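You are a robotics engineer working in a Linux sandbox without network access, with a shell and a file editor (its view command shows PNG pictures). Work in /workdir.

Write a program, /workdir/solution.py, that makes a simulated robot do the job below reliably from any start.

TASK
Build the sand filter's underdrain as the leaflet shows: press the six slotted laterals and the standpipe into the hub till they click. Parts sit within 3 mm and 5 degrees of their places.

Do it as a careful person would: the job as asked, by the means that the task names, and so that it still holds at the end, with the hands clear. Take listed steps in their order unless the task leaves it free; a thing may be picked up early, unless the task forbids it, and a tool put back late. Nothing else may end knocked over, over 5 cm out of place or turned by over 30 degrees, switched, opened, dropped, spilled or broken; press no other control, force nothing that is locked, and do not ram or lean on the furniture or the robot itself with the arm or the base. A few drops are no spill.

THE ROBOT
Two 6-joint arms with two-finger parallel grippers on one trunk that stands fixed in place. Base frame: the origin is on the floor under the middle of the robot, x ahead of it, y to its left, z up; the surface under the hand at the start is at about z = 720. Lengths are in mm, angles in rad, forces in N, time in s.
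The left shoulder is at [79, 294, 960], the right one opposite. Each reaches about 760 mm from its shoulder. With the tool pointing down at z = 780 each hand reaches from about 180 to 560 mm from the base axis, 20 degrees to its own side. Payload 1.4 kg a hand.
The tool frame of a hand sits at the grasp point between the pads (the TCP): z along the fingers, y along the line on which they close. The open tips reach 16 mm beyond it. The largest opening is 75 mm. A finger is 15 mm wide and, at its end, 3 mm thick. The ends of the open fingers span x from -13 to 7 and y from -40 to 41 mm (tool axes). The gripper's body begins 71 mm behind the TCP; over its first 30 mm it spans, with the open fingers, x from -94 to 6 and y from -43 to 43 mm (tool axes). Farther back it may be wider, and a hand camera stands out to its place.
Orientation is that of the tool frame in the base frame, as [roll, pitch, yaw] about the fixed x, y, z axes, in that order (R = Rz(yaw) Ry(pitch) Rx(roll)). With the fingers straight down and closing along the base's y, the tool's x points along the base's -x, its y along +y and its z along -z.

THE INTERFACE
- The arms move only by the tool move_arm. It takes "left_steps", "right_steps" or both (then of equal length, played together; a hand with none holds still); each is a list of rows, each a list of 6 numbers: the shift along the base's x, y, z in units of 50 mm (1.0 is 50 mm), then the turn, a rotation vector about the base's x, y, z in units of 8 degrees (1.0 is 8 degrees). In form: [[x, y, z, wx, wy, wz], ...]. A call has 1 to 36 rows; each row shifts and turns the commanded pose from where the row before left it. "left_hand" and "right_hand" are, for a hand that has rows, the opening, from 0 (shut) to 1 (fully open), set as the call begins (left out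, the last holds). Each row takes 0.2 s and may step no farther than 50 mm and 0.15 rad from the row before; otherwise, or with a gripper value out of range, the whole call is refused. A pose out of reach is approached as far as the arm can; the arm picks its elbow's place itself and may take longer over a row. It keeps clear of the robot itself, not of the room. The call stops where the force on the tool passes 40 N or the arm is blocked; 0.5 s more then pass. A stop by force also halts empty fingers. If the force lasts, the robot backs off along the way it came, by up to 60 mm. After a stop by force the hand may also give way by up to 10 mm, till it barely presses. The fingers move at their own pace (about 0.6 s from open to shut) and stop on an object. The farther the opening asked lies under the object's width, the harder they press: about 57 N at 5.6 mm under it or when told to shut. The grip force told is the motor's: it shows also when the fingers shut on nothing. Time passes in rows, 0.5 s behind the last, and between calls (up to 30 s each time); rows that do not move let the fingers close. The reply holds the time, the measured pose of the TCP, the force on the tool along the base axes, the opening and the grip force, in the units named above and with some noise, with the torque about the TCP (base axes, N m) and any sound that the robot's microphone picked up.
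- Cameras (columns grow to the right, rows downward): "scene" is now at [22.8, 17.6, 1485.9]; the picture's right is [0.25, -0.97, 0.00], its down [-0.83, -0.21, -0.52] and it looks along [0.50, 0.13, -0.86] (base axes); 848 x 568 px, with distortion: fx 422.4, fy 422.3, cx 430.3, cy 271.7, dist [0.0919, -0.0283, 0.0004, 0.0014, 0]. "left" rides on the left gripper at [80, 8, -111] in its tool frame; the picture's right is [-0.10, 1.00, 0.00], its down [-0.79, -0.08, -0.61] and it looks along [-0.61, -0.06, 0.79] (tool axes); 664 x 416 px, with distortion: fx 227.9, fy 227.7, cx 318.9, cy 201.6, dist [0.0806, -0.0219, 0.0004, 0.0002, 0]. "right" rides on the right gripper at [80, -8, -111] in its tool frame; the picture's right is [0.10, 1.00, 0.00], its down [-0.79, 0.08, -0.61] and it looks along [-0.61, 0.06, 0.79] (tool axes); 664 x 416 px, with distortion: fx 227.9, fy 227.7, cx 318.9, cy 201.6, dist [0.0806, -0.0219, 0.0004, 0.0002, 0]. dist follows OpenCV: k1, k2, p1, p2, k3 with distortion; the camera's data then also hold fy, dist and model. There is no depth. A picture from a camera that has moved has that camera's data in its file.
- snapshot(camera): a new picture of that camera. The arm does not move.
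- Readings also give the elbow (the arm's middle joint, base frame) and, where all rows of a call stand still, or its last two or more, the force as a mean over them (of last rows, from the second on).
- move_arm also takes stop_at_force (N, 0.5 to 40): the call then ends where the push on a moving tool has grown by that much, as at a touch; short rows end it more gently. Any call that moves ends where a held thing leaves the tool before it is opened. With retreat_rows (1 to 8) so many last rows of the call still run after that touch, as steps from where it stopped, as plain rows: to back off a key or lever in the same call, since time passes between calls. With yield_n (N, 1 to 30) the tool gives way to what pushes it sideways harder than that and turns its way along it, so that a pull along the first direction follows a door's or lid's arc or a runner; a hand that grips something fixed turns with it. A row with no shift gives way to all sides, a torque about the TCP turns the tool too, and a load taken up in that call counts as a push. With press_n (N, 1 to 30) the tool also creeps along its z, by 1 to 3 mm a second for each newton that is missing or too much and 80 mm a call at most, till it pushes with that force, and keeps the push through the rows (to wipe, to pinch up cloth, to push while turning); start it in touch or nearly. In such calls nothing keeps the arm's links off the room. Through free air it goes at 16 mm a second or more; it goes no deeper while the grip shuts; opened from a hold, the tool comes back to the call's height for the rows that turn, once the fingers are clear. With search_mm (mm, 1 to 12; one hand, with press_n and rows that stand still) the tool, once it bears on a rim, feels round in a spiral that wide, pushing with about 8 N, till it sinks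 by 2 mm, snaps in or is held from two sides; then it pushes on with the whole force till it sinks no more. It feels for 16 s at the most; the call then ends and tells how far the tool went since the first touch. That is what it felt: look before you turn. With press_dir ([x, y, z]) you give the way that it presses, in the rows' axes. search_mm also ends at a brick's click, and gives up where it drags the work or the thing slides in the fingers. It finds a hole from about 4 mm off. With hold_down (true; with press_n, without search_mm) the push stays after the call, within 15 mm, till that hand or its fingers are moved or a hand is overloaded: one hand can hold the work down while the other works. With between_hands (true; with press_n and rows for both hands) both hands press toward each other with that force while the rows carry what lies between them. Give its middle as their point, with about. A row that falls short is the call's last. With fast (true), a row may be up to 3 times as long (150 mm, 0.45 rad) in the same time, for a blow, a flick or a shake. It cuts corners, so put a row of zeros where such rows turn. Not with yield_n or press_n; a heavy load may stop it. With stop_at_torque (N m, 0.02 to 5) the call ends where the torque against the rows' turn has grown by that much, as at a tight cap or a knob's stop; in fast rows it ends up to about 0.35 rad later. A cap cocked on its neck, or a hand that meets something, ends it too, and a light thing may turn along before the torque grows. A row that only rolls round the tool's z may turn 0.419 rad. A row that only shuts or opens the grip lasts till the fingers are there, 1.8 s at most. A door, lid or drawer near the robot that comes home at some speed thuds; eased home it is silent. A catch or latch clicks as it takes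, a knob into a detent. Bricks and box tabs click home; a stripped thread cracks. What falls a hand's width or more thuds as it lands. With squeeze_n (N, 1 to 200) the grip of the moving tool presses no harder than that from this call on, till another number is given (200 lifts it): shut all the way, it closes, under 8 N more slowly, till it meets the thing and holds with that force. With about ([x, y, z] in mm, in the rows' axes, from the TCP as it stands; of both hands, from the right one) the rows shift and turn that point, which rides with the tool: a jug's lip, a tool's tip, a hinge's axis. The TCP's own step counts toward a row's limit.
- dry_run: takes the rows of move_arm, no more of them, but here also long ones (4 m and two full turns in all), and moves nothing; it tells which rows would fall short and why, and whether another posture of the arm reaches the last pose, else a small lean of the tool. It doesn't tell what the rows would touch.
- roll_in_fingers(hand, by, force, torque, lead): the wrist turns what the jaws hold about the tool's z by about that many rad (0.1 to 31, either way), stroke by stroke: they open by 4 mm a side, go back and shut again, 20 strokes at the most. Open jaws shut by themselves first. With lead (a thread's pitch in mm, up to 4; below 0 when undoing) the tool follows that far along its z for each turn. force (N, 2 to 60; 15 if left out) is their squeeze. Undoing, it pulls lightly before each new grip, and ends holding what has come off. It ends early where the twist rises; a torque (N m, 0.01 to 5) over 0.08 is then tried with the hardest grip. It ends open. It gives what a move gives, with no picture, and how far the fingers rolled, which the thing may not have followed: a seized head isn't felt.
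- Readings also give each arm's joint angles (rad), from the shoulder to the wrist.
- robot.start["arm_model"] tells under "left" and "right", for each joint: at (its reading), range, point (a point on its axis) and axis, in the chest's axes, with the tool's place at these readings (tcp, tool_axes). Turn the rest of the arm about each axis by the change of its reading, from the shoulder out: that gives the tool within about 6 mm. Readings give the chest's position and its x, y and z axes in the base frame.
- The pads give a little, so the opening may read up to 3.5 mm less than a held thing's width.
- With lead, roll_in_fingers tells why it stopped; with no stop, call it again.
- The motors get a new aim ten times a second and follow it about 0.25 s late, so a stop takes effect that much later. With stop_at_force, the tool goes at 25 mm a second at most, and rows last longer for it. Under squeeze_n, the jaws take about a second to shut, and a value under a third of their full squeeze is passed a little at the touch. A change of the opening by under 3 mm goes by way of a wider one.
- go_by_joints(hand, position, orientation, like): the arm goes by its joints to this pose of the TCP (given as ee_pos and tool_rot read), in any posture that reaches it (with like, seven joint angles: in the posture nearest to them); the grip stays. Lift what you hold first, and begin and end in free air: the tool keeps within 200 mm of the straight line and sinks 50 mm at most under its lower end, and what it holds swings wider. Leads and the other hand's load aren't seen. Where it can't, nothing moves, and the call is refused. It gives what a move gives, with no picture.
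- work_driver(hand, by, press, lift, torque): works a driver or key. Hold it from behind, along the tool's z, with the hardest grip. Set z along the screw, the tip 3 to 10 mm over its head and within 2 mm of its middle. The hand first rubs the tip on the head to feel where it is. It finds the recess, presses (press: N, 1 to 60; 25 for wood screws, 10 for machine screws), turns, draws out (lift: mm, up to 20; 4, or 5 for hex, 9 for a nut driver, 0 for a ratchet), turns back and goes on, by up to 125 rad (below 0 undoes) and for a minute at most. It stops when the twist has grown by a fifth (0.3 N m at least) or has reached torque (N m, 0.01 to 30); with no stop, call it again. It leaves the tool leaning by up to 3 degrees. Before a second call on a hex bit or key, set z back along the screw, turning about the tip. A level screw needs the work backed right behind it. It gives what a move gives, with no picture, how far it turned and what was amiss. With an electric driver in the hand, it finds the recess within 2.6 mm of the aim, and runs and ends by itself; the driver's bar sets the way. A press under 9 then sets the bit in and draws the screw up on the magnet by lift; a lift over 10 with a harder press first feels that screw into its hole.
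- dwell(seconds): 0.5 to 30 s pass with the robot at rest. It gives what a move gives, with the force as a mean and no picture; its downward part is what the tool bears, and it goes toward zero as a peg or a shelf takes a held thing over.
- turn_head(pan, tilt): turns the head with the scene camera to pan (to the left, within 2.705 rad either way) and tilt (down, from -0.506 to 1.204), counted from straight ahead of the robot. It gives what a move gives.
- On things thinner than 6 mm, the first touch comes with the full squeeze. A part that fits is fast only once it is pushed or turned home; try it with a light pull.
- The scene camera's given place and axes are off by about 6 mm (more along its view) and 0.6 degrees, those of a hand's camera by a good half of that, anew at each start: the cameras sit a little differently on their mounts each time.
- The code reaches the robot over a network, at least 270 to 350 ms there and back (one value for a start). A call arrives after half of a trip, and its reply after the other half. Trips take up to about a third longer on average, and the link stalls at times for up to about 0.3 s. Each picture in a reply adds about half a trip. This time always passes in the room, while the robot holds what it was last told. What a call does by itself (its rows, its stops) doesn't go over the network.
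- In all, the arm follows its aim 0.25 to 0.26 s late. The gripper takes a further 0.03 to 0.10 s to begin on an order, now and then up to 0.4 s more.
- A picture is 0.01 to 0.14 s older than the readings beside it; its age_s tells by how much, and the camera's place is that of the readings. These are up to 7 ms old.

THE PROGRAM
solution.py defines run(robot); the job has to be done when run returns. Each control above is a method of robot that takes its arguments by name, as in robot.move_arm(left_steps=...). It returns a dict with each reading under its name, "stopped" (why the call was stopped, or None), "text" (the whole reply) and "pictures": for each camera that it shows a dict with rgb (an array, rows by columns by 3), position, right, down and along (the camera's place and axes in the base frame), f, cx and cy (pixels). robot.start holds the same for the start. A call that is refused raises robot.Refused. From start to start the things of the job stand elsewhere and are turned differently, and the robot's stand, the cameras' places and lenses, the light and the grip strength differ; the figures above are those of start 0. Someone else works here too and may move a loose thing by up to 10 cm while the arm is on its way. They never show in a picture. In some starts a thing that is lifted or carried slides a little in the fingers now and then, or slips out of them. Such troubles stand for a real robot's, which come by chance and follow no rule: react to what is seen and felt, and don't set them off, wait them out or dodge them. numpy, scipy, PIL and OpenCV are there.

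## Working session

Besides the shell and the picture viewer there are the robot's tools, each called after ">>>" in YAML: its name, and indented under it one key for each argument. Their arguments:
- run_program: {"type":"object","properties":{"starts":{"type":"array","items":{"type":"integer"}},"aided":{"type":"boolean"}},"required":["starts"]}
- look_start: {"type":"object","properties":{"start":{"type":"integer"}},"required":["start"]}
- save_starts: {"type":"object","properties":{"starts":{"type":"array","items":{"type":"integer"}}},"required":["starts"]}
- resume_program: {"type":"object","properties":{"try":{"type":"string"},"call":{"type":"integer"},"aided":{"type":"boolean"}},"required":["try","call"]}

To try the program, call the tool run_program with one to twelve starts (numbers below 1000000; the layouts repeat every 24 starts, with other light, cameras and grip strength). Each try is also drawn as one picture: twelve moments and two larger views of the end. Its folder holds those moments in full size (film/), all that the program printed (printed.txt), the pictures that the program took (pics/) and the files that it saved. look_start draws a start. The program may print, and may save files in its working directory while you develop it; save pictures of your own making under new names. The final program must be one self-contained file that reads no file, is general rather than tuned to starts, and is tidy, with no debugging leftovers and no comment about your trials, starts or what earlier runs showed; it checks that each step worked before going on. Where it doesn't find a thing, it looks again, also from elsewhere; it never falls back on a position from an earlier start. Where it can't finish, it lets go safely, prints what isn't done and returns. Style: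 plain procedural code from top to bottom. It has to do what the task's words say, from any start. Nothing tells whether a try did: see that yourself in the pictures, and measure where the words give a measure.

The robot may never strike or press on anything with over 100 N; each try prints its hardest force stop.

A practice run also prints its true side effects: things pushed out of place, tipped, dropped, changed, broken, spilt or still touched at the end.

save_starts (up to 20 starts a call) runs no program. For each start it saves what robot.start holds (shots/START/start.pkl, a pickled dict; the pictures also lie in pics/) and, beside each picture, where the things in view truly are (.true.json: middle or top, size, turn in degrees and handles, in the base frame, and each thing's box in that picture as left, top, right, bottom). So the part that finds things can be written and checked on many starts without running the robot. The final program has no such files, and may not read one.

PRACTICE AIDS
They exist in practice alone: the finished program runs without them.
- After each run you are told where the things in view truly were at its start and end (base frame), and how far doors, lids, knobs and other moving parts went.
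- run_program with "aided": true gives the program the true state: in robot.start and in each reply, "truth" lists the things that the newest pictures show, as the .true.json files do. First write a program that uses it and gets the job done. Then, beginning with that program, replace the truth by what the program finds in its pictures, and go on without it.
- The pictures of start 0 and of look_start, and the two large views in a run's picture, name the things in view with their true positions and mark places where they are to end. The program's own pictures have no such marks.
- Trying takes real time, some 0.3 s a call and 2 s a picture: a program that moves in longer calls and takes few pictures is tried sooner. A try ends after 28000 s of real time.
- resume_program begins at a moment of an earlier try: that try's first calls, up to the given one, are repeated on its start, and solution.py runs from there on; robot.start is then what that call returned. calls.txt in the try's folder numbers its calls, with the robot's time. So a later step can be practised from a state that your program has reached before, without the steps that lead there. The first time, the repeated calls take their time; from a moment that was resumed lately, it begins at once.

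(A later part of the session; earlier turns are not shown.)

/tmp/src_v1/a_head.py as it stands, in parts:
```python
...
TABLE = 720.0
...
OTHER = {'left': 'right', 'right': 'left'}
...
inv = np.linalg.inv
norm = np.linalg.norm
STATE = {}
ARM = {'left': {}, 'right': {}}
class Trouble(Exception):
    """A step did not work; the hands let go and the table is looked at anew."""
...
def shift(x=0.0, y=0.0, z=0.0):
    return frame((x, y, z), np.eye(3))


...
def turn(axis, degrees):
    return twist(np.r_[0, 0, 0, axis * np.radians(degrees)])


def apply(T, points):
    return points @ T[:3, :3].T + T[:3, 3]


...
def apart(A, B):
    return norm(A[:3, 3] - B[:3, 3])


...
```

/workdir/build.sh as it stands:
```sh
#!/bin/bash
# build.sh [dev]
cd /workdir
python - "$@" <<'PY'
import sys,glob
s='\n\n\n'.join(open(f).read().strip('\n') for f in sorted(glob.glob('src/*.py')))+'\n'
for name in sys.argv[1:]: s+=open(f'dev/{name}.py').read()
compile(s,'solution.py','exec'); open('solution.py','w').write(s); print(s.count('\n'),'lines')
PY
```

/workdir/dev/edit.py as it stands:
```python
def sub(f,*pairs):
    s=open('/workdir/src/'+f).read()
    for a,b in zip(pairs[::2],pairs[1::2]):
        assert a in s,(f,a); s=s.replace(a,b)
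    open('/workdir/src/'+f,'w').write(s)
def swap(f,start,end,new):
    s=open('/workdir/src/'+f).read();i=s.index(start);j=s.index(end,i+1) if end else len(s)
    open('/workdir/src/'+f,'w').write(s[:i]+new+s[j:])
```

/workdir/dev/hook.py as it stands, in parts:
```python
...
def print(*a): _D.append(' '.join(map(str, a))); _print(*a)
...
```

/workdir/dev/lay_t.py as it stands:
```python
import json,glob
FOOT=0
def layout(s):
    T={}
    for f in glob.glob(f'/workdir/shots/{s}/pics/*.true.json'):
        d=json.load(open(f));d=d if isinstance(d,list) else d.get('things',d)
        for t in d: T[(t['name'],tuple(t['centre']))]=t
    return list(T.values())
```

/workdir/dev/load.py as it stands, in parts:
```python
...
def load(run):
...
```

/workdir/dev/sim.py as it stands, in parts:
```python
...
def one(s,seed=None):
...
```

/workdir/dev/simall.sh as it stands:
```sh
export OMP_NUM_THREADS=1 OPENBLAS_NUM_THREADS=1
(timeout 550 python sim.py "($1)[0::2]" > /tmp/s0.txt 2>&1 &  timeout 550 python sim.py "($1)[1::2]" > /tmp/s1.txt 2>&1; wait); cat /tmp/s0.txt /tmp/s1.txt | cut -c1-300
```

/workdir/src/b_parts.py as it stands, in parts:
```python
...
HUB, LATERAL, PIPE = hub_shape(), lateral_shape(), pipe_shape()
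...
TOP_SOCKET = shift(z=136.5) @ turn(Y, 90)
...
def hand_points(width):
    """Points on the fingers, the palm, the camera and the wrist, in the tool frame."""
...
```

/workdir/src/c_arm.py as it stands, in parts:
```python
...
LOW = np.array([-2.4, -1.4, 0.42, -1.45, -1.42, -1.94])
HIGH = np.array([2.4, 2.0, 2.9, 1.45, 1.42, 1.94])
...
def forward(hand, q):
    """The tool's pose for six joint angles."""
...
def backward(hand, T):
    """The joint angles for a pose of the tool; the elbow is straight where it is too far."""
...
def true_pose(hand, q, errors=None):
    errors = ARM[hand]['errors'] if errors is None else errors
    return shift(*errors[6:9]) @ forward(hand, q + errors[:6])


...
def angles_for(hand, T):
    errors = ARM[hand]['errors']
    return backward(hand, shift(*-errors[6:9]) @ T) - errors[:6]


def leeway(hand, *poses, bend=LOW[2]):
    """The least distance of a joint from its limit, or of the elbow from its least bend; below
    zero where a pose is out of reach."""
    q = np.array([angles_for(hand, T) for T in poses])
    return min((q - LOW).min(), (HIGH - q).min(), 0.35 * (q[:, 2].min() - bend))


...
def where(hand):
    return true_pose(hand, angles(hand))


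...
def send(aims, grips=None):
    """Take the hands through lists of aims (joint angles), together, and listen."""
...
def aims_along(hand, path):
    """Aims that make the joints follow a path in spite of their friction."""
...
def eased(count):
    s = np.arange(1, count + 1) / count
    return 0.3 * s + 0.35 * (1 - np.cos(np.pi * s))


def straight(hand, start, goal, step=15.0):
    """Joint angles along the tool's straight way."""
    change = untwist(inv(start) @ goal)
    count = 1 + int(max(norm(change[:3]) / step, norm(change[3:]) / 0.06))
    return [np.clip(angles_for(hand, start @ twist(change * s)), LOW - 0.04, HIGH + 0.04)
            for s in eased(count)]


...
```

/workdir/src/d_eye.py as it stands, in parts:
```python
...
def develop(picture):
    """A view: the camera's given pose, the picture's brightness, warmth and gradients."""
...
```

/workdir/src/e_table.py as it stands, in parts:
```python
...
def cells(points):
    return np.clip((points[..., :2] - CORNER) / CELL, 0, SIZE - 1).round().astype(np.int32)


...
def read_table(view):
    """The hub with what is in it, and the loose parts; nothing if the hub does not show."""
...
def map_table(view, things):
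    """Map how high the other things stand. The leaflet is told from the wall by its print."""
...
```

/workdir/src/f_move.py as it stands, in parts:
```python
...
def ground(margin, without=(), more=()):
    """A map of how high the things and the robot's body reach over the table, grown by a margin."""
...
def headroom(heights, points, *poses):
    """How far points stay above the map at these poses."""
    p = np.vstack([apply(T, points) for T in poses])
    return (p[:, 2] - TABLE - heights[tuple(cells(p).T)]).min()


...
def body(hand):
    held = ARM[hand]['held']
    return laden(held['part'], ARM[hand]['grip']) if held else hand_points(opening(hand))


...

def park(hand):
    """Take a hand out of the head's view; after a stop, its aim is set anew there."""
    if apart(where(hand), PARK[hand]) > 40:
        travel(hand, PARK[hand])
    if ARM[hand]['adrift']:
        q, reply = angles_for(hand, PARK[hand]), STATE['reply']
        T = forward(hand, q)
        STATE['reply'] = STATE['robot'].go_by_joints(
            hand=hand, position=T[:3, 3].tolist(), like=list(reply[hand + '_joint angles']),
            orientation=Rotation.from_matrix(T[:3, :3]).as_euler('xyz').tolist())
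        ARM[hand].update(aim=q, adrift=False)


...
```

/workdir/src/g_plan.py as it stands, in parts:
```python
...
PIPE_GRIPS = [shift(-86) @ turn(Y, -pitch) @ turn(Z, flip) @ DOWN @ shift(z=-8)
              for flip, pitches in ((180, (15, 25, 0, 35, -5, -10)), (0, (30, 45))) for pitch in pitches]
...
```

```bash
cd /workdir/runs; grep -A28 -m1 'fit_pipe' 020_start18/detail.txt | cut -c1-200; head -12 020_start15/detail.txt | cut -c1-200;  head -12 020_start23/detail.txt | cut -c1-200; sed -n 1,24p 020_start16/detail.txt | cut -c1-200
```

```text
[255   573] fit_pipe right -55 150
[255   573] pick right standpipe [ 713.4 -175.1  748. ] h94 p0.0 spin -55 grip [-88.1  -0.    7.7]
[259   587]   sight standpipe q0.77 moved [ 8.5  0.3 -3.6] err [ 1.9 13.2 -3.6] yaw -0.6 ttilt 90
[262   590]   sight standpipe q0.79 moved [-2.1  0.4  0.9] err [-0.1 13.6 -2.6] yaw -0.0 ttilt 90
[266   597]   creep right True [-0.4  0.1  0.9]
[267   599]   opening 38.2
Trouble: the right hand has no clear way
[267   599] put_down right [ 722.7 -262.6  750.2] h108 p8.3
[274   616] survey 4.6s (0, 1, 2, 3, 4, 5) False 2 hub [397.3  41.1 720. ] h30 p0.0 err [-2.7 13.1  0. ] yaw -0.4 ttilt 0 q0.76
[274   616] fit_pipe right -55 150
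[274   616] pick right standpipe [ 712.4 -176.1  748. ] h95 p0.0 spin -55 grip [-88.1  -0.    7.7]
[277   629]   sight standpipe q0.79 moved [ 8.3  0.2 -3.6] err [ 1.7 13.1 -3.6] yaw -0.2 ttilt 90
[280   633]   sight standpipe q0.87 moved [-1.7  0.6  0.5] err [ 0.  13.7 -3.1] yaw 0.2 ttilt 90
[284   639]   creep right True [ 0.2 -1.5  1.1]
[285   641]   opening 39.0
Trouble: the right hand has no clear way
[285   641] put_down right [ 722.2 -263.5  749.9] h109 p8.2
[295   663] survey 4.4s (0, 1, 2, 3, 4, 5) False 2 hub [397.3  41.1 720. ] h30 p0.0 err [-2.7 13.1  0. ] yaw -0.4 ttilt 0 q0.76
[295   663] fit_pipe right -45 240
[295   663] pick right standpipe [ 707.7 -175.3  748. ] h95 p0.0 spin -45 grip [-86.  -0.   8.]
[299   677]   sight standpipe q0.89 moved [ 5.4  1.7 -0.7] err [-0.9 14.4 -0.7] yaw 0.3 ttilt 90
[302   681]   sight standpipe q0.90 moved [-0.4  0.4 -0. ] err [-1.4 14.8 -0.7] yaw 0.3 ttilt 90
[307   688]   creep right True [ 0.8 -0.7  1. ]
[308   690]   opening 39.0
[316   713]   sight hub q0.67 moved [-1.7  1.8 -0.4] err [-4.4 14.9 -0.4] yaw -0.4 ttilt 0
[316   713]   sight_pipe hub err [-3.  14.8  0.8] yaw -0.7 ttilt 0 pipe err [-5.2 20.   0.6] yaw 81.4 ttilt 2 rel [-10.   -1.6  83.1] axis [ -1.1  -4.5 -57.1] q [np.float64(0.57), np.float64(0.67), np
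[319   720]   creep right True [-0.1 -0.8 -0.5]
[319   720] press r [-32.4  -1.2   1.3  -0.1  -0.1  -0.3] F[-1.4 -0.  -1.5]
[320   722]      r [-30.1  -0.7   0.6  -0.1   0.1  -0.1] F[-1.  -0.4 -0.5]
[  4    14] survey 6.2s () False 8 hub [489.3 -21.7 720. ] h-4 p0.0 err [ 8.3 -6.7  0. ] yaw 0.0 ttilt 0 q0.72
[  4    14] calibrate left
Trouble: the left hand does not get to see the hub
[ 17    65] survey 5.9s () False 8 hub [456.2  58.8 720. ] h-5 p0.0 err [ 7.2 -6.2  0. ] yaw 0.6 ttilt 0 q0.72
[ 17    65] calibrate left
[ 20    84]   sight hub q0.68 moved [-1.7 18.7 -6.4] err [ 5.5 12.5 -6.4] yaw -1.7 ttilt 0
[ 23    92]   sight hub q0.66 moved [-2.1  1.8  2.3] err [ 5.2 -4.4  2.3] yaw -0.3 ttilt 0
[ 27   104]   sight hub q0.69 moved [ 1.  -0.7 -2.2] err [ 8.3 -6.9 -2.2] yaw 0.2 ttilt 0
[ 30   112]   sight hub q0.67 moved [-1.  -3.9 -1.5] err [  6.3 -10.1  -1.5] yaw -0.2 ttilt 0
[ 33   119]   sight hub q0.70 moved [-0.2  0.3 -1.5] err [ 7.  -5.9 -1.5] yaw 0.1 ttilt 0
[ 36   128]   sight hub q0.66 moved [ 0.8 -0.7 -0.5] err [ 8.  -6.9 -0.5] yaw 0.1 ttilt 0
[ 38   137]   errors [ -0.3   1.8   3.  -66.2  14.9 -64.   -5.9   1.1   3.5  -2.4  -5.6  -1.7   0.1  -0.6   0.1]
[  4    14] survey 6.2s () False 8 hub [456.8  84.1 720. ] h46 p0.0 err [5.8 0.1 0. ] yaw -0.1 ttilt 0 q0.71
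[  4    14] calibrate left
Trouble: the left hand does not get to see the hub
[ 16    59] survey 5.5s () False 8 hub [538.1  58.2 720. ] h48 p0.0 err [ 6.1 -0.8  0. ] yaw -0.1 ttilt 0 q0.69
[ 16    59] calibrate left
[ 19    74]   sight hub q0.69 moved [ -5.7 -12.   15.2] err [  0.5 -12.9  15.2] yaw -1.4 ttilt 0
[ 22    81]   sight hub q0.69 moved [ 2.4 -2.5 -2.9] err [ 8.5 -3.3 -2.9] yaw 0.4 ttilt 0
[ 25    91]   sight hub q0.71 moved [ 2.1  0.4 -1.8] err [ 8.2 -0.4 -1.8] yaw 0.3 ttilt 0
[ 28    98]   sight hub q0.70 moved [ 0.3 -0.2  0.7] err [ 6.5 -1.1  0.7] yaw 0.5 ttilt 0
[ 31   108]   sight hub q0.68 moved [-0.3 -0.   1. ] err [ 5.8 -0.9  1. ] yaw 0.6 ttilt 0
[ 34   117]   sight hub q0.66 moved [-0.8 -0.4  0.3] err [ 5.3 -1.2  0.3] yaw 0.4 ttilt 0
[ 37   128]   errors [  1.2   1.3  -2.3  65.4 -12.6 -25.9  19.1  -1.1  -2.2   2.2  -3.1   2.6  -2.8   2.9   0.6]
[  4    11] survey 6.3s () False 8 hub [464.1  98.9 720. ] h30 p0.0 err [12.1 -1.1  0. ] yaw 0.7 ttilt 0 q0.70
[  4    11] calibrate left
[  7    25]   sight hub q0.64 moved [ -7.2 -15.4   6.3] err [  4.9 -16.5   6.3] yaw 2.6 ttilt 0
[ 10    33]   sight hub q0.64 moved [1.5 6.3 2.9] err [13.5  5.2  2.9] yaw -0.4 ttilt 0
[ 14    46]   sight hub q0.63 moved [-4.8  2.9 -1.7] err [ 7.3  1.8 -1.7] yaw -0.2 ttilt 0
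[ 17    53]   sight hub q0.65 moved [ 0.9 -1.3  0.2] err [13.  -2.4  0.2] yaw -0.4 ttilt 0
[ 20    61]   sight hub q0.63 moved [ 1.5 -0.5  0.9] err [13.6 -1.6  0.9] yaw 0.0 ttilt 0
[ 24    73]   sight hub q0.65 moved [ 0.5 -0.2 -0.3] err [12.6 -1.4 -0.3] yaw -0.0 ttilt 0
[ 26    82]   errors [ 3.  -2.6 20.8 27.1  5.3 61.5 25.4 -3.1  1.3  0.8  2.7 -5.9  6.3  7.   4.5]
[ 26    82] calibrate right
[ 29    92]   sight hub q0.67 moved [-14.6  -5.7   1. ] err [-2.5 -6.8  1. ] yaw 0.4 ttilt 0
[ 32    99]   sight hub q0.68 moved [-2.3  4.2  0.4] err [9.7 3.  0.4] yaw 0.2 ttilt 0
[ 36   110]   sight hub q0.67 moved [-0.3  0.1 -1. ] err [11.8 -1.1 -1. ] yaw -0.1 ttilt 0
[ 39   116]   sight hub q0.64 moved [-0.   2.3 -0.6] err [12.   1.2 -0.6] yaw -0.2 ttilt 0
Trouble: the right hand does not get to see the hub
[ 50   152] survey 5.6s () False 8 hub [504.5 136.4 720. ] h30 p0.0 err [12.5 -0.6  0. ] yaw 0.7 ttilt 0 q0.68
[ 50   152] pick left hub [504.5 136.4 720. ] h30 p0.0 spin 0 grip [ 0.   0.  58.5]
[ 53   171]   sight hub q0.62 moved [ 0.5 -1.8 -0.2] err [13.  -2.4 -0.2] yaw 0.1 ttilt 0
[ 56   175]   sight hub q0.60 moved [-0.   0.2 -0.5] err [13.  -2.2 -0.6] yaw -0.0 ttilt 0
[ 62   185]   creep left True [-1.5  2.2 -3.9]
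[ 63   187]   opening 46.4
[ 63   187] put_down left [440.   40.  778.5] h-150 p-15.0
[ 73   209] survey 5.9s () False 8 hub [439.8  42.  720. ] h30 p0.0 err [11.8 -1.   0. ] yaw 0.0 ttilt 0 q0.74
[ 73   209] calibrate right
```

```bash
cd /workdir/dev; cat > r1.py <<'E'
src=open('sim.py').read().split("if __name__")[0]
exec(src)
import copy
_route=route;CASES=[]
def route(hand,start,goal,heights,points,gap):
    w=_route(hand,start,goal,heights,points,gap)
    h=ARM[hand]['held']
    if h and h['part'] is PIPE and start[2,3]<800:
        LOG.append(f"[gap {gap} "+('none' if w is None else f"up {w[0][2,3]-start[2,3]:.0f} down {w[2][2,3]-goal[2,3]:.0f}")+']')
        CASES.append(dict(s=CUR,hand=hand,start=start,goal=goal,heights=heights,points=points,gap=gap,grip=ARM[hand]['grip'],hub=STATE['hub']['pose'],table=STATE['table']))
    return w
for CUR in eval(sys.argv[1]): one(CUR)
pickle.dump(CASES,open(sys.argv[2],'wb'))
E
export OMP_NUM_THREADS=1 OPENBLAS_NUM_THREADS=1
(timeout 550 python r1.py "range(0,24,2)" /tmp/c0.pkl > /tmp/s0.txt 2>&1 & timeout 550 python r1.py "range(1,24,2)" /tmp/c1.pkl > /tmp/s1.txt 2>&1; wait); cat /tmp/s0.txt /tmp/s1.txt | sed 's/cal.*pair[0-9.]* //' | cut -c1-200
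```

```text
0  5 1660 r,-20,g0,210 [gap 18 up 220 down 0] PIPE1.9 [OK]
2  3 1589 r,-55,g0,210 [gap 18 up 220 down 0] PIPE2.0 [OK]
4  7 1683 r,-65,g2,210 [gap 18 up 100 down 0] PIPE2.1 [OK]
6  5 1639 r,-55,g2,50 [gap 18 up 120 down 0] PIPE2.0 [OK]
8  7 1633 r,-20,g1,30 [gap 18 up 220 down 0] PIPE1.9 [OK]
10  5 1642 r,-5,g6,320 [gap 18 up 70 down 0] PIPE1.2 [OK]
12  7 1633 r,-25,g0,0 [gap 18 up 180 down 0] PIPE2.3 [OK]
14  5 1644 r,-40,g0,210 [gap 18 up 160 down 0] PIPE2.0 [OK]
16  3 1541 r,-25,g1,150 [gap 18 up 230 down 0] PIPE1.8 [OK]
18  4 1555 r,-55,g0,210 [gap 18 up 160 down 0] PIPE2.0 [OK]
20  12 1717 r,-15,g0,210 [gap 18 up 70 down 0] PIPE2.0 [OK]
22  4 1563 r,-40,g0,30 [gap 18 up 100 down 0] PIPE2.1 [OK]
1  4 1549 r,-45,g2,180 [gap 18 up 80 down 0] PIPE2.2 [OK]
3  13 1841 r,-15,g0,150 [gap 18 up 100 down 0] PIPE2.0 [OK]
5  6 1687 r,-10,g1,30 [gap 18 up 250 down 9] PIPE1.9 [OK]
7  3 1531 r,-25,g0,210 [gap 18 up 200 down 0] PIPE2.0 [OK]
9  9 1643 r,0,g6,80 [gap 18 up 80 down 0] PIPE1.5 [OK]
11  10 1643 r,-30,g0,30 [gap 18 up 230 down 0] PIPE2.1 [OK]
13  3 1570 r,-45,g0,90 [gap 18 up 190 down 0] PIPE2.0 [OK]
15  13 1768 r,-20,g0,150 [gap 18 up 80 down 0] PIPE2.0 [OK]
17  7 1814 r,0,g6,150 [gap 18 up 100 down 0] PIPE1.4 [OK]
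19  3 1514 r,-55,g2,90 [gap 18 up 80 down 0] PIPE2.2 [OK]
21  3 1580 r,-15,g1,90 [gap 18 up 250 down 9] PIPE1.9 [OK]
23  4 1559 r,-20,g0,90 [gap 18 up 90 down 0] PIPE2.0 [OK]
```

```bash
cd /workdir; grep -A6 -m1 'fit_pipe' runs/020_start14/detail.txt | cut -c1-200; sed -n 255,262p runs/020_start14/calls.txt | cut -c1-150; cat dev/lay_t.py; python - <<'E'
import sys; sys.path.insert(0,'/workdir/dev')
import os; os.chdir('/workdir/dev')
import lay_t
for t in lay_t.layout(14): print(t)
E
```

```text
[270   625] fit_pipe right -40 150
[270   625] pick right standpipe [ 735.4 -137.   748. ] h81 p0.0 spin -40 grip [-89.4  -0.    7.3]
[273   638]   sight standpipe q0.97 moved [ 1.9 -8.   1.5] err [-0.7  4.1  1.5] yaw 0.2 ttilt 90
[276   642]   sight standpipe q0.97 moved [0.1 0.5 0.6] err [-0.6  4.6  2.1] yaw 0.6 ttilt 90
[280   648]   creep right True [-1.   0.5  0.3]
[281   650]   opening 39.2
[289   674]   sight hub q0.63 moved [-2.4 -2.2  2.2] err [-5.2  5.   2.2] yaw 0.2 ttilt 0
255 591.9 s move_arm
256 593.4 s move_arm
257 594.8 s move_arm
258 596.3 s move_arm
259 597.8 s move_arm
260 599.4 s move_arm
261 600.7 s move_arm
262 602.7 s move_arm
import json,glob
FOOT=0
def layout(s):
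    T={}
    for f in glob.glob(f'/workdir/shots/{s}/pics/*.true.json'):
        d=json.load(open(f));d=d if isinstance(d,list) else d.get('things',d)
        for t in d: T[(t['name'],tuple(t['centre']))]=t
    return list(T.values())
{'name': 'filter hub', 'centre': [540.0, 226.0, 749.0], 'size': [90.0, 89.0, 58.0], 'yaw': 78.0, 'tilt': 0, 'foot_top_z': [720.0, 778.0], 'box': [296, 205, 350, 253]}
{'name': 'slotted lateral', 'centre': [491.0, 462.0, 734.0], 'size': [32.0, 28.0, 120.0], 'yaw': -77.0, 'tilt': 90, 'foot_top_z': [720.0, 748.0], 'box': [442, 157, 466, 219]}
{'name': 'slotted lateral', 'centre': [671.0, 362.0, 734.0], 'size': [32.0, 28.0, 120.0], 'yaw': -86.0, 'tilt': 90, 'foot_top_z': [720.0, 748.0], 'box': [383, 241, 394, 274]}
{'name': 'slotted lateral', 'centre': [473.0, 317.0, 734.0], 'size': [32.0, 28.0, 120.0], 'yaw': -86.0, 'tilt': 90, 'foot_top_z': [720.0, 748.0], 'box': [357, 159, 380, 222]}
{'name': 'slotted lateral', 'centre': [467.0, -71.0, 734.0], 'size': [32.0, 28.0, 120.0], 'yaw': -53.0, 'tilt': 90, 'foot_top_z': [720.0, 748.0], 'box': [108, 194, 189, 241]}
{'name': 'slotted lateral', 'centre': [545.0, -167.0, 734.0], 'size': [32.0, 28.0, 120.0], 'yaw': -93.0, 'tilt': 90, 'foot_top_z': [720.0, 748.0], 'box': [97, 229, 148, 278]}
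{'name': 'slotted lateral', 'centre': [593.0, -239.0, 734.0], 'size': [32.0, 28.0, 120.0], 'yaw': -99.0, 'tilt': 90, 'foot_top_z': [720.0, 748.0], 'box': [79, 251, 126, 297]}
{'name': 'standpipe', 'centre': [738.0, -149.0, 748.0], 'size': [40.0, 40.0, 199.0], 'yaw': -11.0, 'tilt': 90, 'foot_top_z': [726.0, 770.0], 'box': [128, 303, 193, 325]}
```

```bash
cd /workdir; cat > dev/x5.py <<'E'


def run(robot):
    def show(r):
        s=robot.snapshot(camera='scene')
        T=s['truth'];T=T['things'] if isinstance(T,dict) else T
        print(r['t'],r['right_ee_pos'],r['right_opening'],r['stopped'],r.get('heard'),[(t['centre'],t['yaw'],t['tilt']) for t in T if t['name']=='standpipe'])
    r=robot.move_arm(right_steps=[[0,0,.3,0,0,0]]*3+[[-.4,0,0,0,0,0]]*6+[[0]*6]*2);show(r)
    r=robot.move_arm(right_steps=[[0]*6]*3,right_hand=.9);show(r)
    r=robot.move_arm(right_steps=[[-.3,-.5,.6,0,0,0]]*4);show(r)
    for i in range(3): r=robot.dwell(seconds=3);show(r)
E
./build.sh x5
```

```text
1268 lines
```

>>> resume_program:
  try: "020_start14"
  call: 281
  aided: true

```text
start 14: the program ran to its end; ended at 671 s after 12 calls; force stops 0; side effects: none; picture: runs/023_start14/film.png
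truly, at the start (base frame, mm): filter hub middle [540.0, 226.0, 749.0], turned 78.0 degrees; slotted lateral middle [491.0, 462.0, 734.0], turned -77.0 degrees; slotted lateral middle [671.0, 362.0, 734.0], turned -86.0 degrees; slotted lateral middle [473.0, 317.0, 734.0], turned -86.0 degrees; slotted lateral middle [467.0, -71.0, 734.0], turned -53.0 degrees; slotted lateral middle [545.0, -167.0, 734.0], turned -93.0 degrees; slotted lateral middle [593.0, -239.0, 734.0], turned -99.0 degrees; standpipe middle [738.0, -149.0, 748.0], turned -11.0 degrees
truly, at the end (base frame, mm): filter hub middle [446.0, 33.0, 749.0], turned -150.0 degrees; slotted lateral middle [446.0, 127.0, 741.0], turned -180.0 degrees; slotted lateral middle [364.0, 80.0, 741.0], turned -120.0 degrees; slotted lateral middle [365.0, -15.0, 741.0], turned -60.0 degrees; slotted lateral middle [528.0, 80.0, 741.0], turned 120.0 degrees; slotted lateral middle [528.0, -14.0, 741.0], turned 60.0 degrees; slotted lateral middle [446.0, -62.0, 741.0], turned 0.0 degrees; standpipe middle [607.0, -144.0, 748.0], turned 170.0 degrees; pipe rest middle [606.0, -143.0, 727.0], turned -100.0 degrees; hinge pin middle [433.0, 726.0, 730.0], turned -90.0 degrees
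653.5 [581.8, -230.9, 775.7] 39.2 None None [([604.0, -142.0, 751.0], -99.0, 89)]
655.6 [585.5, -229.6, 783.8] 67.2 None None [([607.0, -144.0, 748.0], 170.0, 90)]
657.8 [540.8, -334.2, 919.0] 67.2 None None [([607.0, -144.0, 748.0], 170.0, 90)]
662.1 [534.7, -331.3, 915.4] 67.2 None None [([607.0, -144.0, 748.0], 170.0, 90)]
666.5 [534.5, -331.2, 915.4] 67.2 None None [([607.0, -144.0, 748.0], 170.0, 90)]
670.8 [534.2, -331.1, 915.5] 67.2 None None [([607.0, -144.0, 748.0], 170.0, 90)]
```

```bash
cd /workdir; sed -i 's/\[\[0,0,.3,0,0,0\]\]\*3+/[[0,0,.3,0,0,0]]*5+/' dev/x5.py; ./build.sh x5
```

```text
1268 lines
```

>>> resume_program:
  try: "020_start14"
  call: 281
  aided: true

```text
start 14: the program ran to its end; ended at 672 s after 12 calls; force stops 0; side effects: none; picture: runs/024_start14/film.png
truly, at the start (base frame, mm): filter hub middle [540.0, 226.0, 749.0], turned 78.0 degrees; slotted lateral middle [491.0, 462.0, 734.0], turned -77.0 degrees; slotted lateral middle [671.0, 362.0, 734.0], turned -86.0 degrees; slotted lateral middle [473.0, 317.0, 734.0], turned -86.0 degrees; slotted lateral middle [467.0, -71.0, 734.0], turned -53.0 degrees; slotted lateral middle [545.0, -167.0, 734.0], turned -93.0 degrees; slotted lateral middle [593.0, -239.0, 734.0], turned -99.0 degrees; standpipe middle [738.0, -149.0, 748.0], turned -11.0 degrees
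truly, at the end (base frame, mm): filter hub middle [446.0, 33.0, 749.0], turned -150.0 degrees; slotted lateral middle [446.0, 127.0, 741.0], turned -180.0 degrees; slotted lateral middle [364.0, 80.0, 741.0], turned -120.0 degrees; slotted lateral middle [365.0, -15.0, 741.0], turned -60.0 degrees; slotted lateral middle [528.0, 80.0, 741.0], turned 120.0 degrees; slotted lateral middle [528.0, -14.0, 741.0], turned 60.0 degrees; slotted lateral middle [446.0, -62.0, 741.0], turned 0.0 degrees; standpipe middle [605.0, -146.0, 740.0], turned 172.0 degrees; pipe rest middle [736.0, -149.0, 727.0], turned -100.0 degrees; hinge pin middle [433.0, 726.0, 730.0], turned -90.0 degrees
653.9 [582.2, -230.6, 805.4] 39.2 None None [([604.0, -142.0, 780.0], -105.0, 89)]
656.1 [584.1, -229.6, 810.7] 67.2 None None [([605.0, -146.0, 740.0], 172.0, 90)]
658.2 [536.6, -333.0, 942.0] 67.2 None None [([605.0, -146.0, 740.0], 172.0, 90)]
662.7 [530.6, -330.0, 939.0] 67.2 None None [([605.0, -146.0, 740.0], 172.0, 90)]
667.0 [530.9, -330.1, 939.5] 67.2 None None [([605.0, -146.0, 740.0], 172.0, 90)]
671.3 [531.0, -330.1, 940.3] 67.2 None None [([605.0, -146.0, 740.0], 172.0, 90)]
```

```bash
cd /workdir/dev; cat > r2.py <<'E'
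exec(open('lib.py').read())
L=pickle.load(open('../runs/020_start18/log.pkl','rb'))
first=[a for a in L['looks'] if a['cam']=='scene'][0]
v=develop(first['pic']);th=read_table(v);map_table(v,th)
a=[a for a in L['looks'] if a['cam']=='scene' and a['n']==255][0]
v=develop(a['pic']);th=read_table(v);map_table(v,th);STATE['things']=th;STATE['hub']=th[0]
name,kw,r,arm=L['calls'][266];STATE['reply']=r
for h in ARM: ARM[h].update(arm[h])
print([ (k,arm['right'][k] is None) for k in arm['right']])
grip=PIPE_GRIPS[0];pipe=th[1];ARM['right'].update(held=pipe,grip=grip)
start=where('right');goal=shift(z=50)@th[0]['pose']@turn(Z,150)@TOP_SOCKET@grip
pts=body('right');H=ground(0,[pipe])
P=apply(start,pts);h=P[:,2]-TABLE-H[tuple(cells(P).T)];print(h.min(),P[h.argmin()],pts[h.argmin()])
print(angles_for('right',start),angles_for('right',goal),headroom(H,pts,goal))
im=cv2.applyColorMap(np.uint8(np.clip(H,0,255)),cv2.COLORMAP_JET);s=3;im=cv2.resize(im,None,fx=s,fy=s,interpolation=0)
for T,c in ((start,(255,255,255)),(goal,(0,0,0))):
    for p in cells(apply(T,pts)): cv2.circle(im,(int(p[1]*s),int(p[0]*s)),1,c,-1)
for rise in (0,100,200,250):
    level=min(start[2,3],goal[2,3])+rise;A,B=(shift(z=max(level-T[2,3],0))@T for T in (start,goal));qa,qb=(np.clip(angles_for('right',T),LOW,HIGH) for T in (A,B))
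    print(rise,leeway('right',A),[round(headroom(H,pts,true_pose('right',qa+(qb-qa)*s))) for s in np.linspace(0,1,14)])
cv2.imwrite('/tmp/a.png',np.hstack([im[::-1,::-1][:,200:900],cv2.resize(a['pic']['rgb'][:400,250:700,::-1],(844,750))]))
E
python r2.py
```

```text
[('errors', False), ('way', False), ('aim', False), ('home', True), ('calibrated', False), ('adrift', False), ('grip', False)]
-7.294819001233805 [ 717.72 -114.45  726.71] [137.53 -14.    59.35]
[-0.13  1.4   0.9  -0.04 -0.44  1.43] [ 1.05  0.25  1.96 -0.1   1.01  0.45] 31.100001525878838
0 0.16845500000000022 [-7, -250, -302, -305, -307, -300, -244, -155, -10, -9, 4, 17, 14, 31]
100 0.19227856291105294 [93, -166, -220, -233, -243, -224, -185, 42, 22, 16, 20, 27, 19, 31]
200 0.13061867791834575 [193, -75, -137, -159, -178, -167, -136, 83, 55, 43, 39, 39, 25, 31]
250 0.03803004533566512 [243, -27, -93, -118, -140, -144, -104, -48, 80, 64, 57, 53, 35, 37]
```

View /tmp/a.png

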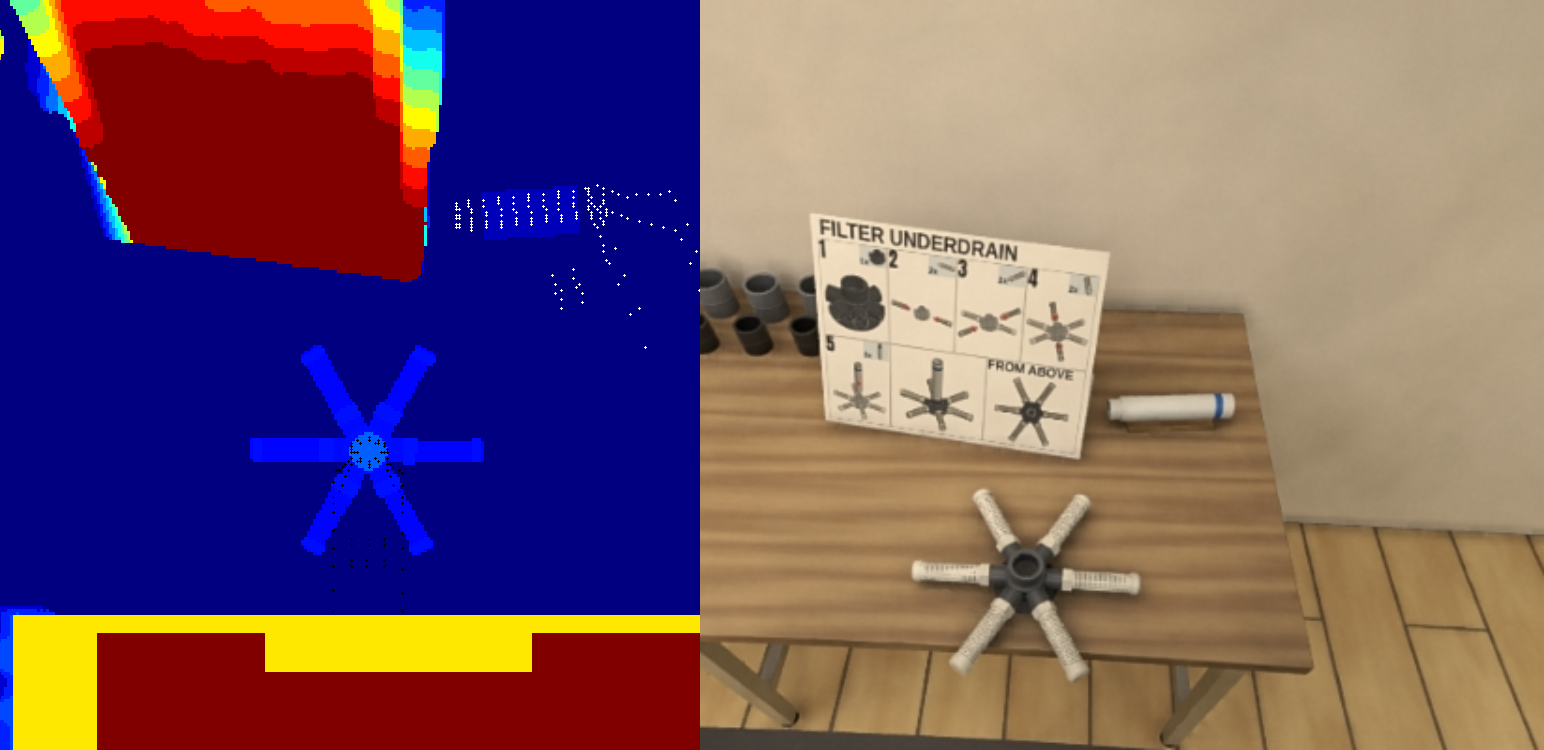

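```bash
cd /workdir/dev; cp -r ../src /workdir/dev/src_020; cat > r3.py <<'E'
exec(open('lib.py').read())
C=sorted(pickle.load(open('/tmp/c0.pkl','rb'))+pickle.load(open('/tmp/c1.pkl','rb')),key=lambda c:c['s'])
def curve(hand,start,goal,share,bend):
    qa,qb=(np.clip(angles_for(hand,T),LOW,HIGH) for T in (start,goal))
    middle=qa+share*(qb-qa)
    pulled=shift(-bend*np.cos(middle[0]),-bend*np.sin(middle[0]))@forward(hand,middle)
    middle=np.clip(backward(hand,pulled),LOW,HIGH)
    count=2+int(max((apart(start,goal)+bend)/22,abs(qb-qa).max()/0.07))
    return [true_pose(hand,(1-s)**2*qa+2*s*(1-s)*middle+s*s*qb) for s in [0,*eased(count)]]
def lifted(hand,poses,heights,points,gap):
    need=np.array([gap+2-headroom(heights,points,T) for T in poses])
    run=np.cumsum([0]+[norm(apply(a,points)-apply(b,points),axis=1).max() for a,b in zip(poses,poses[1:])])
    lifts=(need-0.5*abs(run[:,None]-run)).max(1).clip(0)
    path=[np.clip(angles_for(hand,shift(z=l)@T),LOW,HIGH) for l,T in zip(lifts,poses)]
    return path,lifts,headroom(heights,points,*(true_pose(hand,q) for q in path))>=gap
for c in C[::2]:
    for share,bend in ((.5,0),(0.1,150),(0.1,300),(0,200)):
        h=c['hand'];path,l,ok=lifted(h,curve(h,c['start'],c['goal'],share,bend),c['heights'],c['points'],18)
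        P=[true_pose(h,q)@inv(c['grip']) for q in path];ix=np.linspace(0,len(P)-1,8).round().astype(int)
        print(c['s'],share,bend,int(ok),len(P),'L%.0f'%l.max(),'m%.0f'%np.mean([T[2,3]-720 for T in P]),' '.join(f"{P[i][0,3]:.0f},{P[i][1,3]:.0f}:{P[i][2,3]-720:.0f}" for i in ix))
E
python r3.py
```

```text
0 0.5 0 1 22 L72 m128 628,-153:53 616,-122:57 592,-73:104 561,-22:122 524,20:148 482,47:171 444,58:176 420,60:186
0 0.1 150 1 29 L89 m118 628,-153:53 609,-144:54 573,-122:83 529,-88:101 495,-48:131 473,-4:163 447,37:177 420,60:186
0 0.1 300 1 36 L94 m118 628,-153:53 596,-144:56 536,-123:83 471,-99:104 437,-73:131 439,-31:159 436,23:177 420,60:186
0 0 200 1 31 L98 m114 628,-153:53 608,-150:53 561,-131:79 515,-102:94 482,-66:124 468,-23:153 445,34:177 420,60:186
2 0.5 0 1 26 L59 m117 659,-161:56 657,-114:57 644,-60:70 602,11:96 553,46:144 480,59:156 435,52:176 400,40:186
2 0.1 150 1 31 L79 m113 659,-161:56 646,-150:55 614,-114:69 578,-68:99 537,-20:116 493,17:150 434,38:177 400,40:186
2 0.1 300 1 38 L131 m123 659,-161:56 635,-149:57 576,-114:86 520,-76:104 479,-41:141 457,-8:168 426,27:181 400,40:193
2 0 200 1 33 L100 m114 659,-161:56 637,-154:57 607,-134:69 561,-85:99 527,-38:122 484,10:161 443,33:176 400,40:186
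4 0.5 0 1 25 L33 m115 744,-179:58 744,-146:58 733,-70:75 705,-9:96 634,47:140 568,60:153 492,50:176 460,40:186
4 0.1 150 1 32 L49 m103 744,-179:58 735,-169:55 707,-135:56 674,-89:71 621,-26:102 571,13:142 501,37:176 460,40:186
4 0.1 300 1 39 L99 m118 744,-179:58 725,-168:55 673,-136:74 616,-96:106 563,-48:136 533,-12:152 492,24:177 460,40:186
4 0 200 1 34 L84 m110 744,-179:58 727,-174:57 700,-155:56 655,-107:97 609,-47:127 560,5:148 511,30:175 460,40:186
6 0.5 0 1 26 L29 m120 766,-239:57 744,-190:55 708,-135:70 639,-64:110 585,-26:133 530,8:172 501,26:176 480,40:186
6 0.1 150 1 32 L40 m108 766,-239:57 749,-229:56 703,-192:47 647,-141:86 565,-72:114 515,-29:159 488,15:176 480,40:186
6 0.1 300 1 39 L48 m103 766,-239:57 736,-227:56 664,-191:44 585,-142:78 503,-81:113 472,-39:140 474,9:176 480,40:186
6 0 200 1 34 L47 m104 766,-239:57 742,-233:57 704,-213:47 638,-159:72 561,-89:107 504,-32:152 487,5:175 480,40:186
8 0.5 0 1 22 L62 m119 651,-140:53 636,-106:57 604,-53:67 558,-4:102 506,29:143 458,43:174 421,43:176 400,40:186
8 0.1 150 1 29 L97 m115 651,-140:53 632,-130:54 593,-105:58 542,-67:97 492,-28:128 454,4:169 423,28:177 400,40:186
8 0.1 300 1 36 L115 m122 651,-140:53 619,-130:54 557,-106:81 484,-77:104 435,-52:148 421,-21:169 413,16:178 400,40:188
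8 0 200 1 31 L110 m114 651,-140:53 632,-137:53 582,-115:67 531,-82:94 484,-44:121 453,-10:165 422,26:177 400,40:186
10 0.5 0 1 41 L26 m109 652,-196:54 646,-170:57 634,-135:61 606,-86:89 561,-37:117 507,3:146 468,26:176 440,40:186
10 0.1 150 1 41 L26 m95 652,-196:54 634,-189:55 608,-174:53 574,-140:62 544,-90:88 508,-33:132 472,9:155 440,40:186
10 0.1 300 1 41 L26 m98 652,-196:54 621,-189:54 575,-174:52 519,-143:70 488,-99:93 475,-42:130 459,5:159 440,40:186
10 0 200 1 41 L26 m91 652,-196:54 631,-194:54 600,-183:52 561,-153:53 534,-104:79 506,-42:127 473,5:153 440,40:186
12 0.5 0 1 22 L53 m128 610,-56:53 592,-33:57 559,1:98 517,31:125 475,48:163 440,51:175 414,46:176 400,40:186
12 0.1 150 1 26 L78 m122 610,-56:53 587,-51:58 552,-40:78 491,-18:116 449,-3:144 418,16:169 408,29:176 400,40:186
12 0.1 300 1 33 L75 m121 610,-56:53 574,-53:67 517,-46:81 433,-36:122 388,-30:124 381,-12:149 393,14:177 400,40:187
12 0 200 1 29 L87 m120 610,-56:53 589,-57:55 545,-50:76 485,-34:107 433,-14:140 410,5:166 404,26:176 400,40:186
14 0.5 0 1 24 L41 m117 738,-149:54 726,-116:58 686,-46:72 638,5:93 580,38:143 523,51:154 464,46:176 440,40:186
14 0.1 150 1 30 L62 m105 738,-149:54 721,-140:56 686,-115:51 636,-75:65 566,-19:105 515,14:150 470,33:176 440,40:186
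14 0.1 300 1 37 L98 m115 738,-149:54 709,-140:56 652,-118:49 579,-85:99 512,-45:131 483,-11:170 461,21:177 440,40:186
14 0 200 1 33 L73 m105 738,-149:54 715,-145:55 678,-129:45 617,-86:74 567,-44:109 514,2:148 476,27:176 440,40:186
16 0.5 0 1 27 L77 m120 646,-325:53 644,-273:56 633,-210:66 600,-119:113 548,-41:145 490,10:168 451,30:177 420,40:186
16 0.1 150 1 34 L87 m105 646,-325:53 630,-305:55 607,-269:54 568,-200:67 528,-122:119 491,-46:151 457,5:174 420,40:186
16 0.1 300 1 41 L101 m105 646,-325:53 617,-300:54 573,-258:49 510,-193:67 469,-133:128 458,-67:151 445,-7:174 420,40:186
16 0 200 1 37 L89 m99 646,-325:53 628,-314:53 596,-281:46 557,-222:59 515,-136:90 489,-63:144 454,3:174 420,40:186
18 0.5 0 1 26 L41 m115 720,-188:56 714,-136:56 696,-75:69 639,6:95 577,46:138 490,61:155 439,54:176 400,40:186
18 0.1 150 1 33 L57 m102 720,-188:56 703,-172:56 677,-142:56 628,-80:70 577,-26:92 505,22:145 448,39:176 400,40:186
18 0.1 300 1 40 L100 m112 720,-188:56 690,-171:56 641,-140:50 569,-89:102 518,-47:124 474,-3:159 437,26:176 400,40:187
18 0 200 1 35 L70 m99 720,-188:56 700,-182:55 662,-154:48 614,-100:63 571,-47:101 511,8:141 447,36:176 400,40:186
20 0.5 0 1 23 L214 m183 553,-226:178 547,-198:204 536,-155:235 522,-103:183 494,-33:150 460,8:169 424,31:176 400,40:186
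20 0.1 150 1 30 L100 m113 553,-226:53 536,-216:55 506,-193:58 472,-160:100 451,-111:132 447,-54:152 427,6:176 400,40:186
20 0.1 300 1 37 L96 m112 553,-226:53 523,-213:55 469,-188:78 411,-162:101 391,-133:110 412,-81:149 416,-9:175 400,40:186
20 0 200 1 32 L107 m111 553,-226:53 535,-220:54 492,-198:66 454,-170:95 432,-128:126 438,-76:146 425,2:176 400,40:186
22 0.5 0 0 26 L257 m195 592,-306:239 563,-250:230 559,-198:215 570,-116:202 538,-58:162 479,-5:156 436,14:176 400,20:186
22 0.1 150 1 33 L83 m103 592,-306:54 577,-287:56 556,-254:56 523,-192:73 500,-138:96 474,-66:148 441,-14:175 400,20:186
22 0.1 300 1 40 L115 m114 592,-306:54 565,-283:55 522,-244:59 464,-188:108 437,-148:130 437,-89:149 427,-28:175 400,20:186
22 0 200 1 35 L107 m104 592,-306:54 573,-295:55 541,-261:54 504,-205:66 483,-156:118 469,-87:143 439,-18:175 400,20:186
```

```bash
cd /workdir/dev; cat > /tmp/e.py <<'E'
import sys; sys.path.insert(0,'/workdir/dev')
from edit import *
swap('f_move.py','def route(','def park(','''def curve(hand, start, goal, bend, share):
    """Poses along a way that the joints can go; at a share of its length it is drawn toward the shoulder."""
    qa, qb = (np.clip(angles_for(hand, T), LOW, HIGH) for T in (start, goal))
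    middle = qa + share * (qb - qa)
    pulled = shift(-bend * np.cos(middle[0]), -bend * np.sin(middle[0])) @ forward(hand, middle)
    middle = np.clip(backward(hand, pulled), LOW, HIGH)
    count = 2 + int(max((apart(start, goal) + bend) / 22, abs(qb - qa).max() / 0.07))
    return [true_pose(hand, (1 - s) ** 2 * qa + 2 * s * (1 - s) * middle + s * s * qb) for s in [0, *eased(count)]]


def route(hand, start, goal, heights, points, gap):
    """The joint angles of a clear way from above one pose to above another, raised only where
    things are in the way. A part that has to go up or down stays low for as long as it can."""
    climbs, best = ARM[hand]['held'] and abs(goal - start)[2, 3] > 100, (np.inf, None)
    for bend, share in [(0, 0.5), *itertools.product((150, 300), (0.5, 0.1, 0.9))]:
        if bend >= best[0]:
            break
        poses = curve(hand, start, goal, bend, share)
        places = np.array([apply(T, points) for T in poses])
        run = np.r_[0, norm(np.diff(places, axis=0), axis=2).max(1).cumsum()]
        need = np.array([gap + 2 - headroom(heights, points, T) for T in poses])
        lifts = (need - 0.5 * abs(run[:, None] - run)).max(1).clip(0)
        cost = bend + (30 * (places[..., 2].mean() + lifts.mean()) if climbs else lifts.max())
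        if lifts.max() < 260 and cost < best[0]:
            path = [np.clip(angles_for(hand, shift(z=z) @ T), LOW, HIGH) for z, T in zip(lifts, poses)]
            if headroom(heights, points, *(true_pose(hand, q) for q in path)) >= gap:
                best = cost, path
    return best[1]


def travel(hand, goal, width=None):
    """Take a hand up, across and down to a pose, clear of the things and the other hand."""
    start, other = where(hand), apply(where(OTHER[hand]), body(OTHER[hand]))
    points = body(hand) if width is None else hand_points(width)
    for margin in (35, 18, 9, 0)[ARM[hand]['calibrated']:]:
        heights = ground(margin, [ARM[h]['held'] for h in ARM], [other])
        if path := route(hand, start, goal, heights, points, max(margin, 10)):
            break
    else:
        raise Trouble(f'the {hand} hand has no clear way')
    up, down = (straight(hand, a, b, 10) if apart(a, b) > 1 else []
                for a, b in ((start, true_pose(hand, path[0])), (true_pose(hand, path[-1]), goal)))
    aims = aims_along(hand, up + path[1:] + down)
    send({hand: aims + aims[-1:]}, None if width is None else {hand: width})


''')
E
python /tmp/e.py; cat >> r2.py <<'E'
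for m in (18,9,0):
    p=route('right',start,goal,ground(m,[pipe]),pts,max(m,10))
    print(m,p and ' '.join("%.0f,%.0f:%.0f"%tuple((true_pose('right',q)@inv(grip))[:3,3]-[0,0,720]) for q in p[::3]))
E
python r2.py | tail -3; bash simall.sh "list(range(24))" | sed 's/call[0-9]* //;s/calr[0-9]* //' | cut -c1-200
```

```text
18 None
9 None
0 None
0  4 1615 hub>420,60 pair1.6 hub>420,60 pair1.7 hub>420,60 pair1.7 r,-20,g0,210 PIPE1.9 [OK]
2  2 1532 pair1.6 hub>400,40 pair1.9 hub>400,40 pair1.8 r,-55,g0,210 PIPE2.0 [OK]
4  6 1633 hub>460,100 pair1.5 hub>460,40 pair1.5 hub>460,40 pair1.5 r,-65,g2,210 PIPE2.1 [OK]
6  5 1632 hub>480,40 pair1.4 hub>480,40 pair1.4 hub>480,40 pair1.5 r,-55,g2,50 PIPE2.0 [OK]
8  6 1593 hub>420,100 pair1.6 hub>400,40 pair1.9 hub>400,40 pair1.8 r,-20,g1,30 PIPE1.9 [OK]
10  5 1622 hub>460,80 pair1.4 hub>440,40 pair1.6 hub>440,40 pair1.6 r,-5,g6,320 PIPE1.2 [OK]
12  6 1591 hub>420,120 pair1.5 hub>400,40 pair1.8 hub>400,40 pair1.8 r,-25,g0,0 PIPE2.3 [OK]
14  5 1615 hub>440,40 pair1.6 hub>440,40 pair1.6 hub>440,40 pair1.6 r,-40,g0,210 PIPE2.0 [OK]
16  3 1493 pair1.4 hub>420,40 pair1.7 hub>420,40 pair1.7 r,-25,g1,150 PIPE1.8 [OK]
18  4 1516 pair1.2 hub>400,40 pair1.8 hub>400,40 pair1.8 r,-55,g0,210 PIPE2.0 [OK]
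20  11 1668 hub>400,80 pair1.7 hub>400,40 pair1.8 lat>450,-240 hub>400,40 pair1.8 r,-15,g0,210 PIPE2.0 [OK]
22  4 1507 pair1.8 hub>400,20 pair1.9 hub>400,20 pair1.9 r,-40,g0,30 PIPE2.1 [OK]
1  4 1527 pair1.6 hub>400,20 pair1.9 hub>400,20 pair1.9 r,-45,g2,180 PIPE2.2 [OK]
3  11 1752 hub>420,40 pair1.7 hub>420,40 pair1.7 lat>390,330 hub>400,40 pair1.7 r,-15,g0,150 PIPE2.0 [OK]
5  5 1631 hub>400,100 pair1.7 hub>400,40 pair1.8 hub>400,40 pair1.8 r,-10,g1,30 PIPE1.9 [OK]
7  3 1494 pair1.6 hub>400,40 pair1.8 hub>400,40 pair1.8 r,-25,g0,210 PIPE2.0 [OK]
9  8 1589 hub>460,140 pair1.0 hub>420,60 pair1.7 hub>400,40 pair1.8 r,0,g6,80 PIPE1.5 [OK]
11  9 1594 hub>400,20 pair1.9 hub>400,20 pair1.9 hub>400,20 pair1.9 r,-30,g0,30 PIPE2.1 [OK]
13  3 1534 pair1.6 hub>440,40 pair1.7 hub>440,40 pair1.6 r,-45,g0,90 PIPE2.0 [OK]
15  12 1717 hub>400,40 pair1.8 hub>400,40 pair1.8 lat>420,-240 hub>400,40 pair1.8 r,-20,g0,150 PIPE2.0 [OK]
17  6 1731 hub>420,40 pair1.7 hub>400,100 pair1.7 lat>420,-210 hub>360,60 pair2.0 r,0,g6,150 PIPE1.4 [OK]
19  3 1491 pair1.0 hub>420,20 pair1.8 hub>420,20 pair1.8 r,-55,g2,90 PIPE2.2 [OK]
21  3 1536 pair1.2 hub>400,40 pair1.8 hub>400,40 pair1.8 r,-15,g1,90 PIPE1.9 [OK]
23  3 1517 pair1.1 hub>400,40 pair1.8 hub>400,40 pair1.8 r,-20,g0,90 PIPE2.0 [OK]
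```

```bash
cd /workdir/dev; cat >> r2.py <<'E'
for bend,share in itertools.product((150,220,300),(0.1,0,-.1)):
    print(bend,share,[[round(headroom(ground(m,[pipe]),pts,T)) for T in curve('right',start,goal,bend,share)[::2]] for m in (9,)])
print([ (apply(T@inv(grip),np.array([[99.,0,0]]))[0]).round().tolist() for T in curve('right',start,goal,300,0)[::3]])
E
python r2.py | tail -10
```

```text
150 0.1 [[-7, -9, -8, -9, -270, -302, -307, -309, -17, -19, -17, -35, -25, -8, -5, 16, 31]]
150 0 [[-7, -8, -11, -11, -12, -301, -307, -313, -299, -23, -22, -34, -30, -13, -8, 14, 31]]
150 -0.1 [[-7, -9, -12, -14, -16, -16, -306, -313, -309, -25, -27, -36, -33, -19, -10, 12, 31]]
220 0.1 [[-7, -9, -10, -11, -93, -304, -309, -304, -20, -25, -28, -26, -41, -35, -36, -16, 6, 24]]
220 0 [[-7, -9, -13, -15, -17, -9, -311, -311, -24, -30, -35, -33, -46, -42, -26, -21, 3, 23]]
220 -0.1 [[-7, -11, -15, -19, -21, -16, -15, -312, -26, -33, -38, -39, -47, -49, -33, -24, 0, 23]]
300 0.1 [[-7, -11, -13, -16, -18, -311, -310, -23, -45, -55, -65, -65, -75, -68, -54, -51, -30, -7, 15, 31]]
300 0 [[-7, -11, -18, -23, -27, -20, -317, -31, -37, -73, -75, -76, -73, -78, -64, -44, -38, -11, 13, 31]]
300 -0.1 [[-7, -13, -20, -28, -34, -29, -32, -37, -42, -80, -84, -85, -83, -74, -69, -51, -42, -15, 11, 31]]
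[[710.0, -76.0, 746.0], [699.0, -74.0, 739.0], [679.0, -68.0, 731.0], [650.0, -56.0, 721.0], [614.0, -37.0, 712.0], [576.0, -14.0, 702.0], [539.0, 10.0, 691.0], [507.0, 29.0, 682.0], [481.0, 42.0, 679.0], [461.0, 49.0, 691.0], [442.0, 51.0, 718.0], [423.0, 49.0, 755.0], [406.0, 44.0, 790.0]]
```

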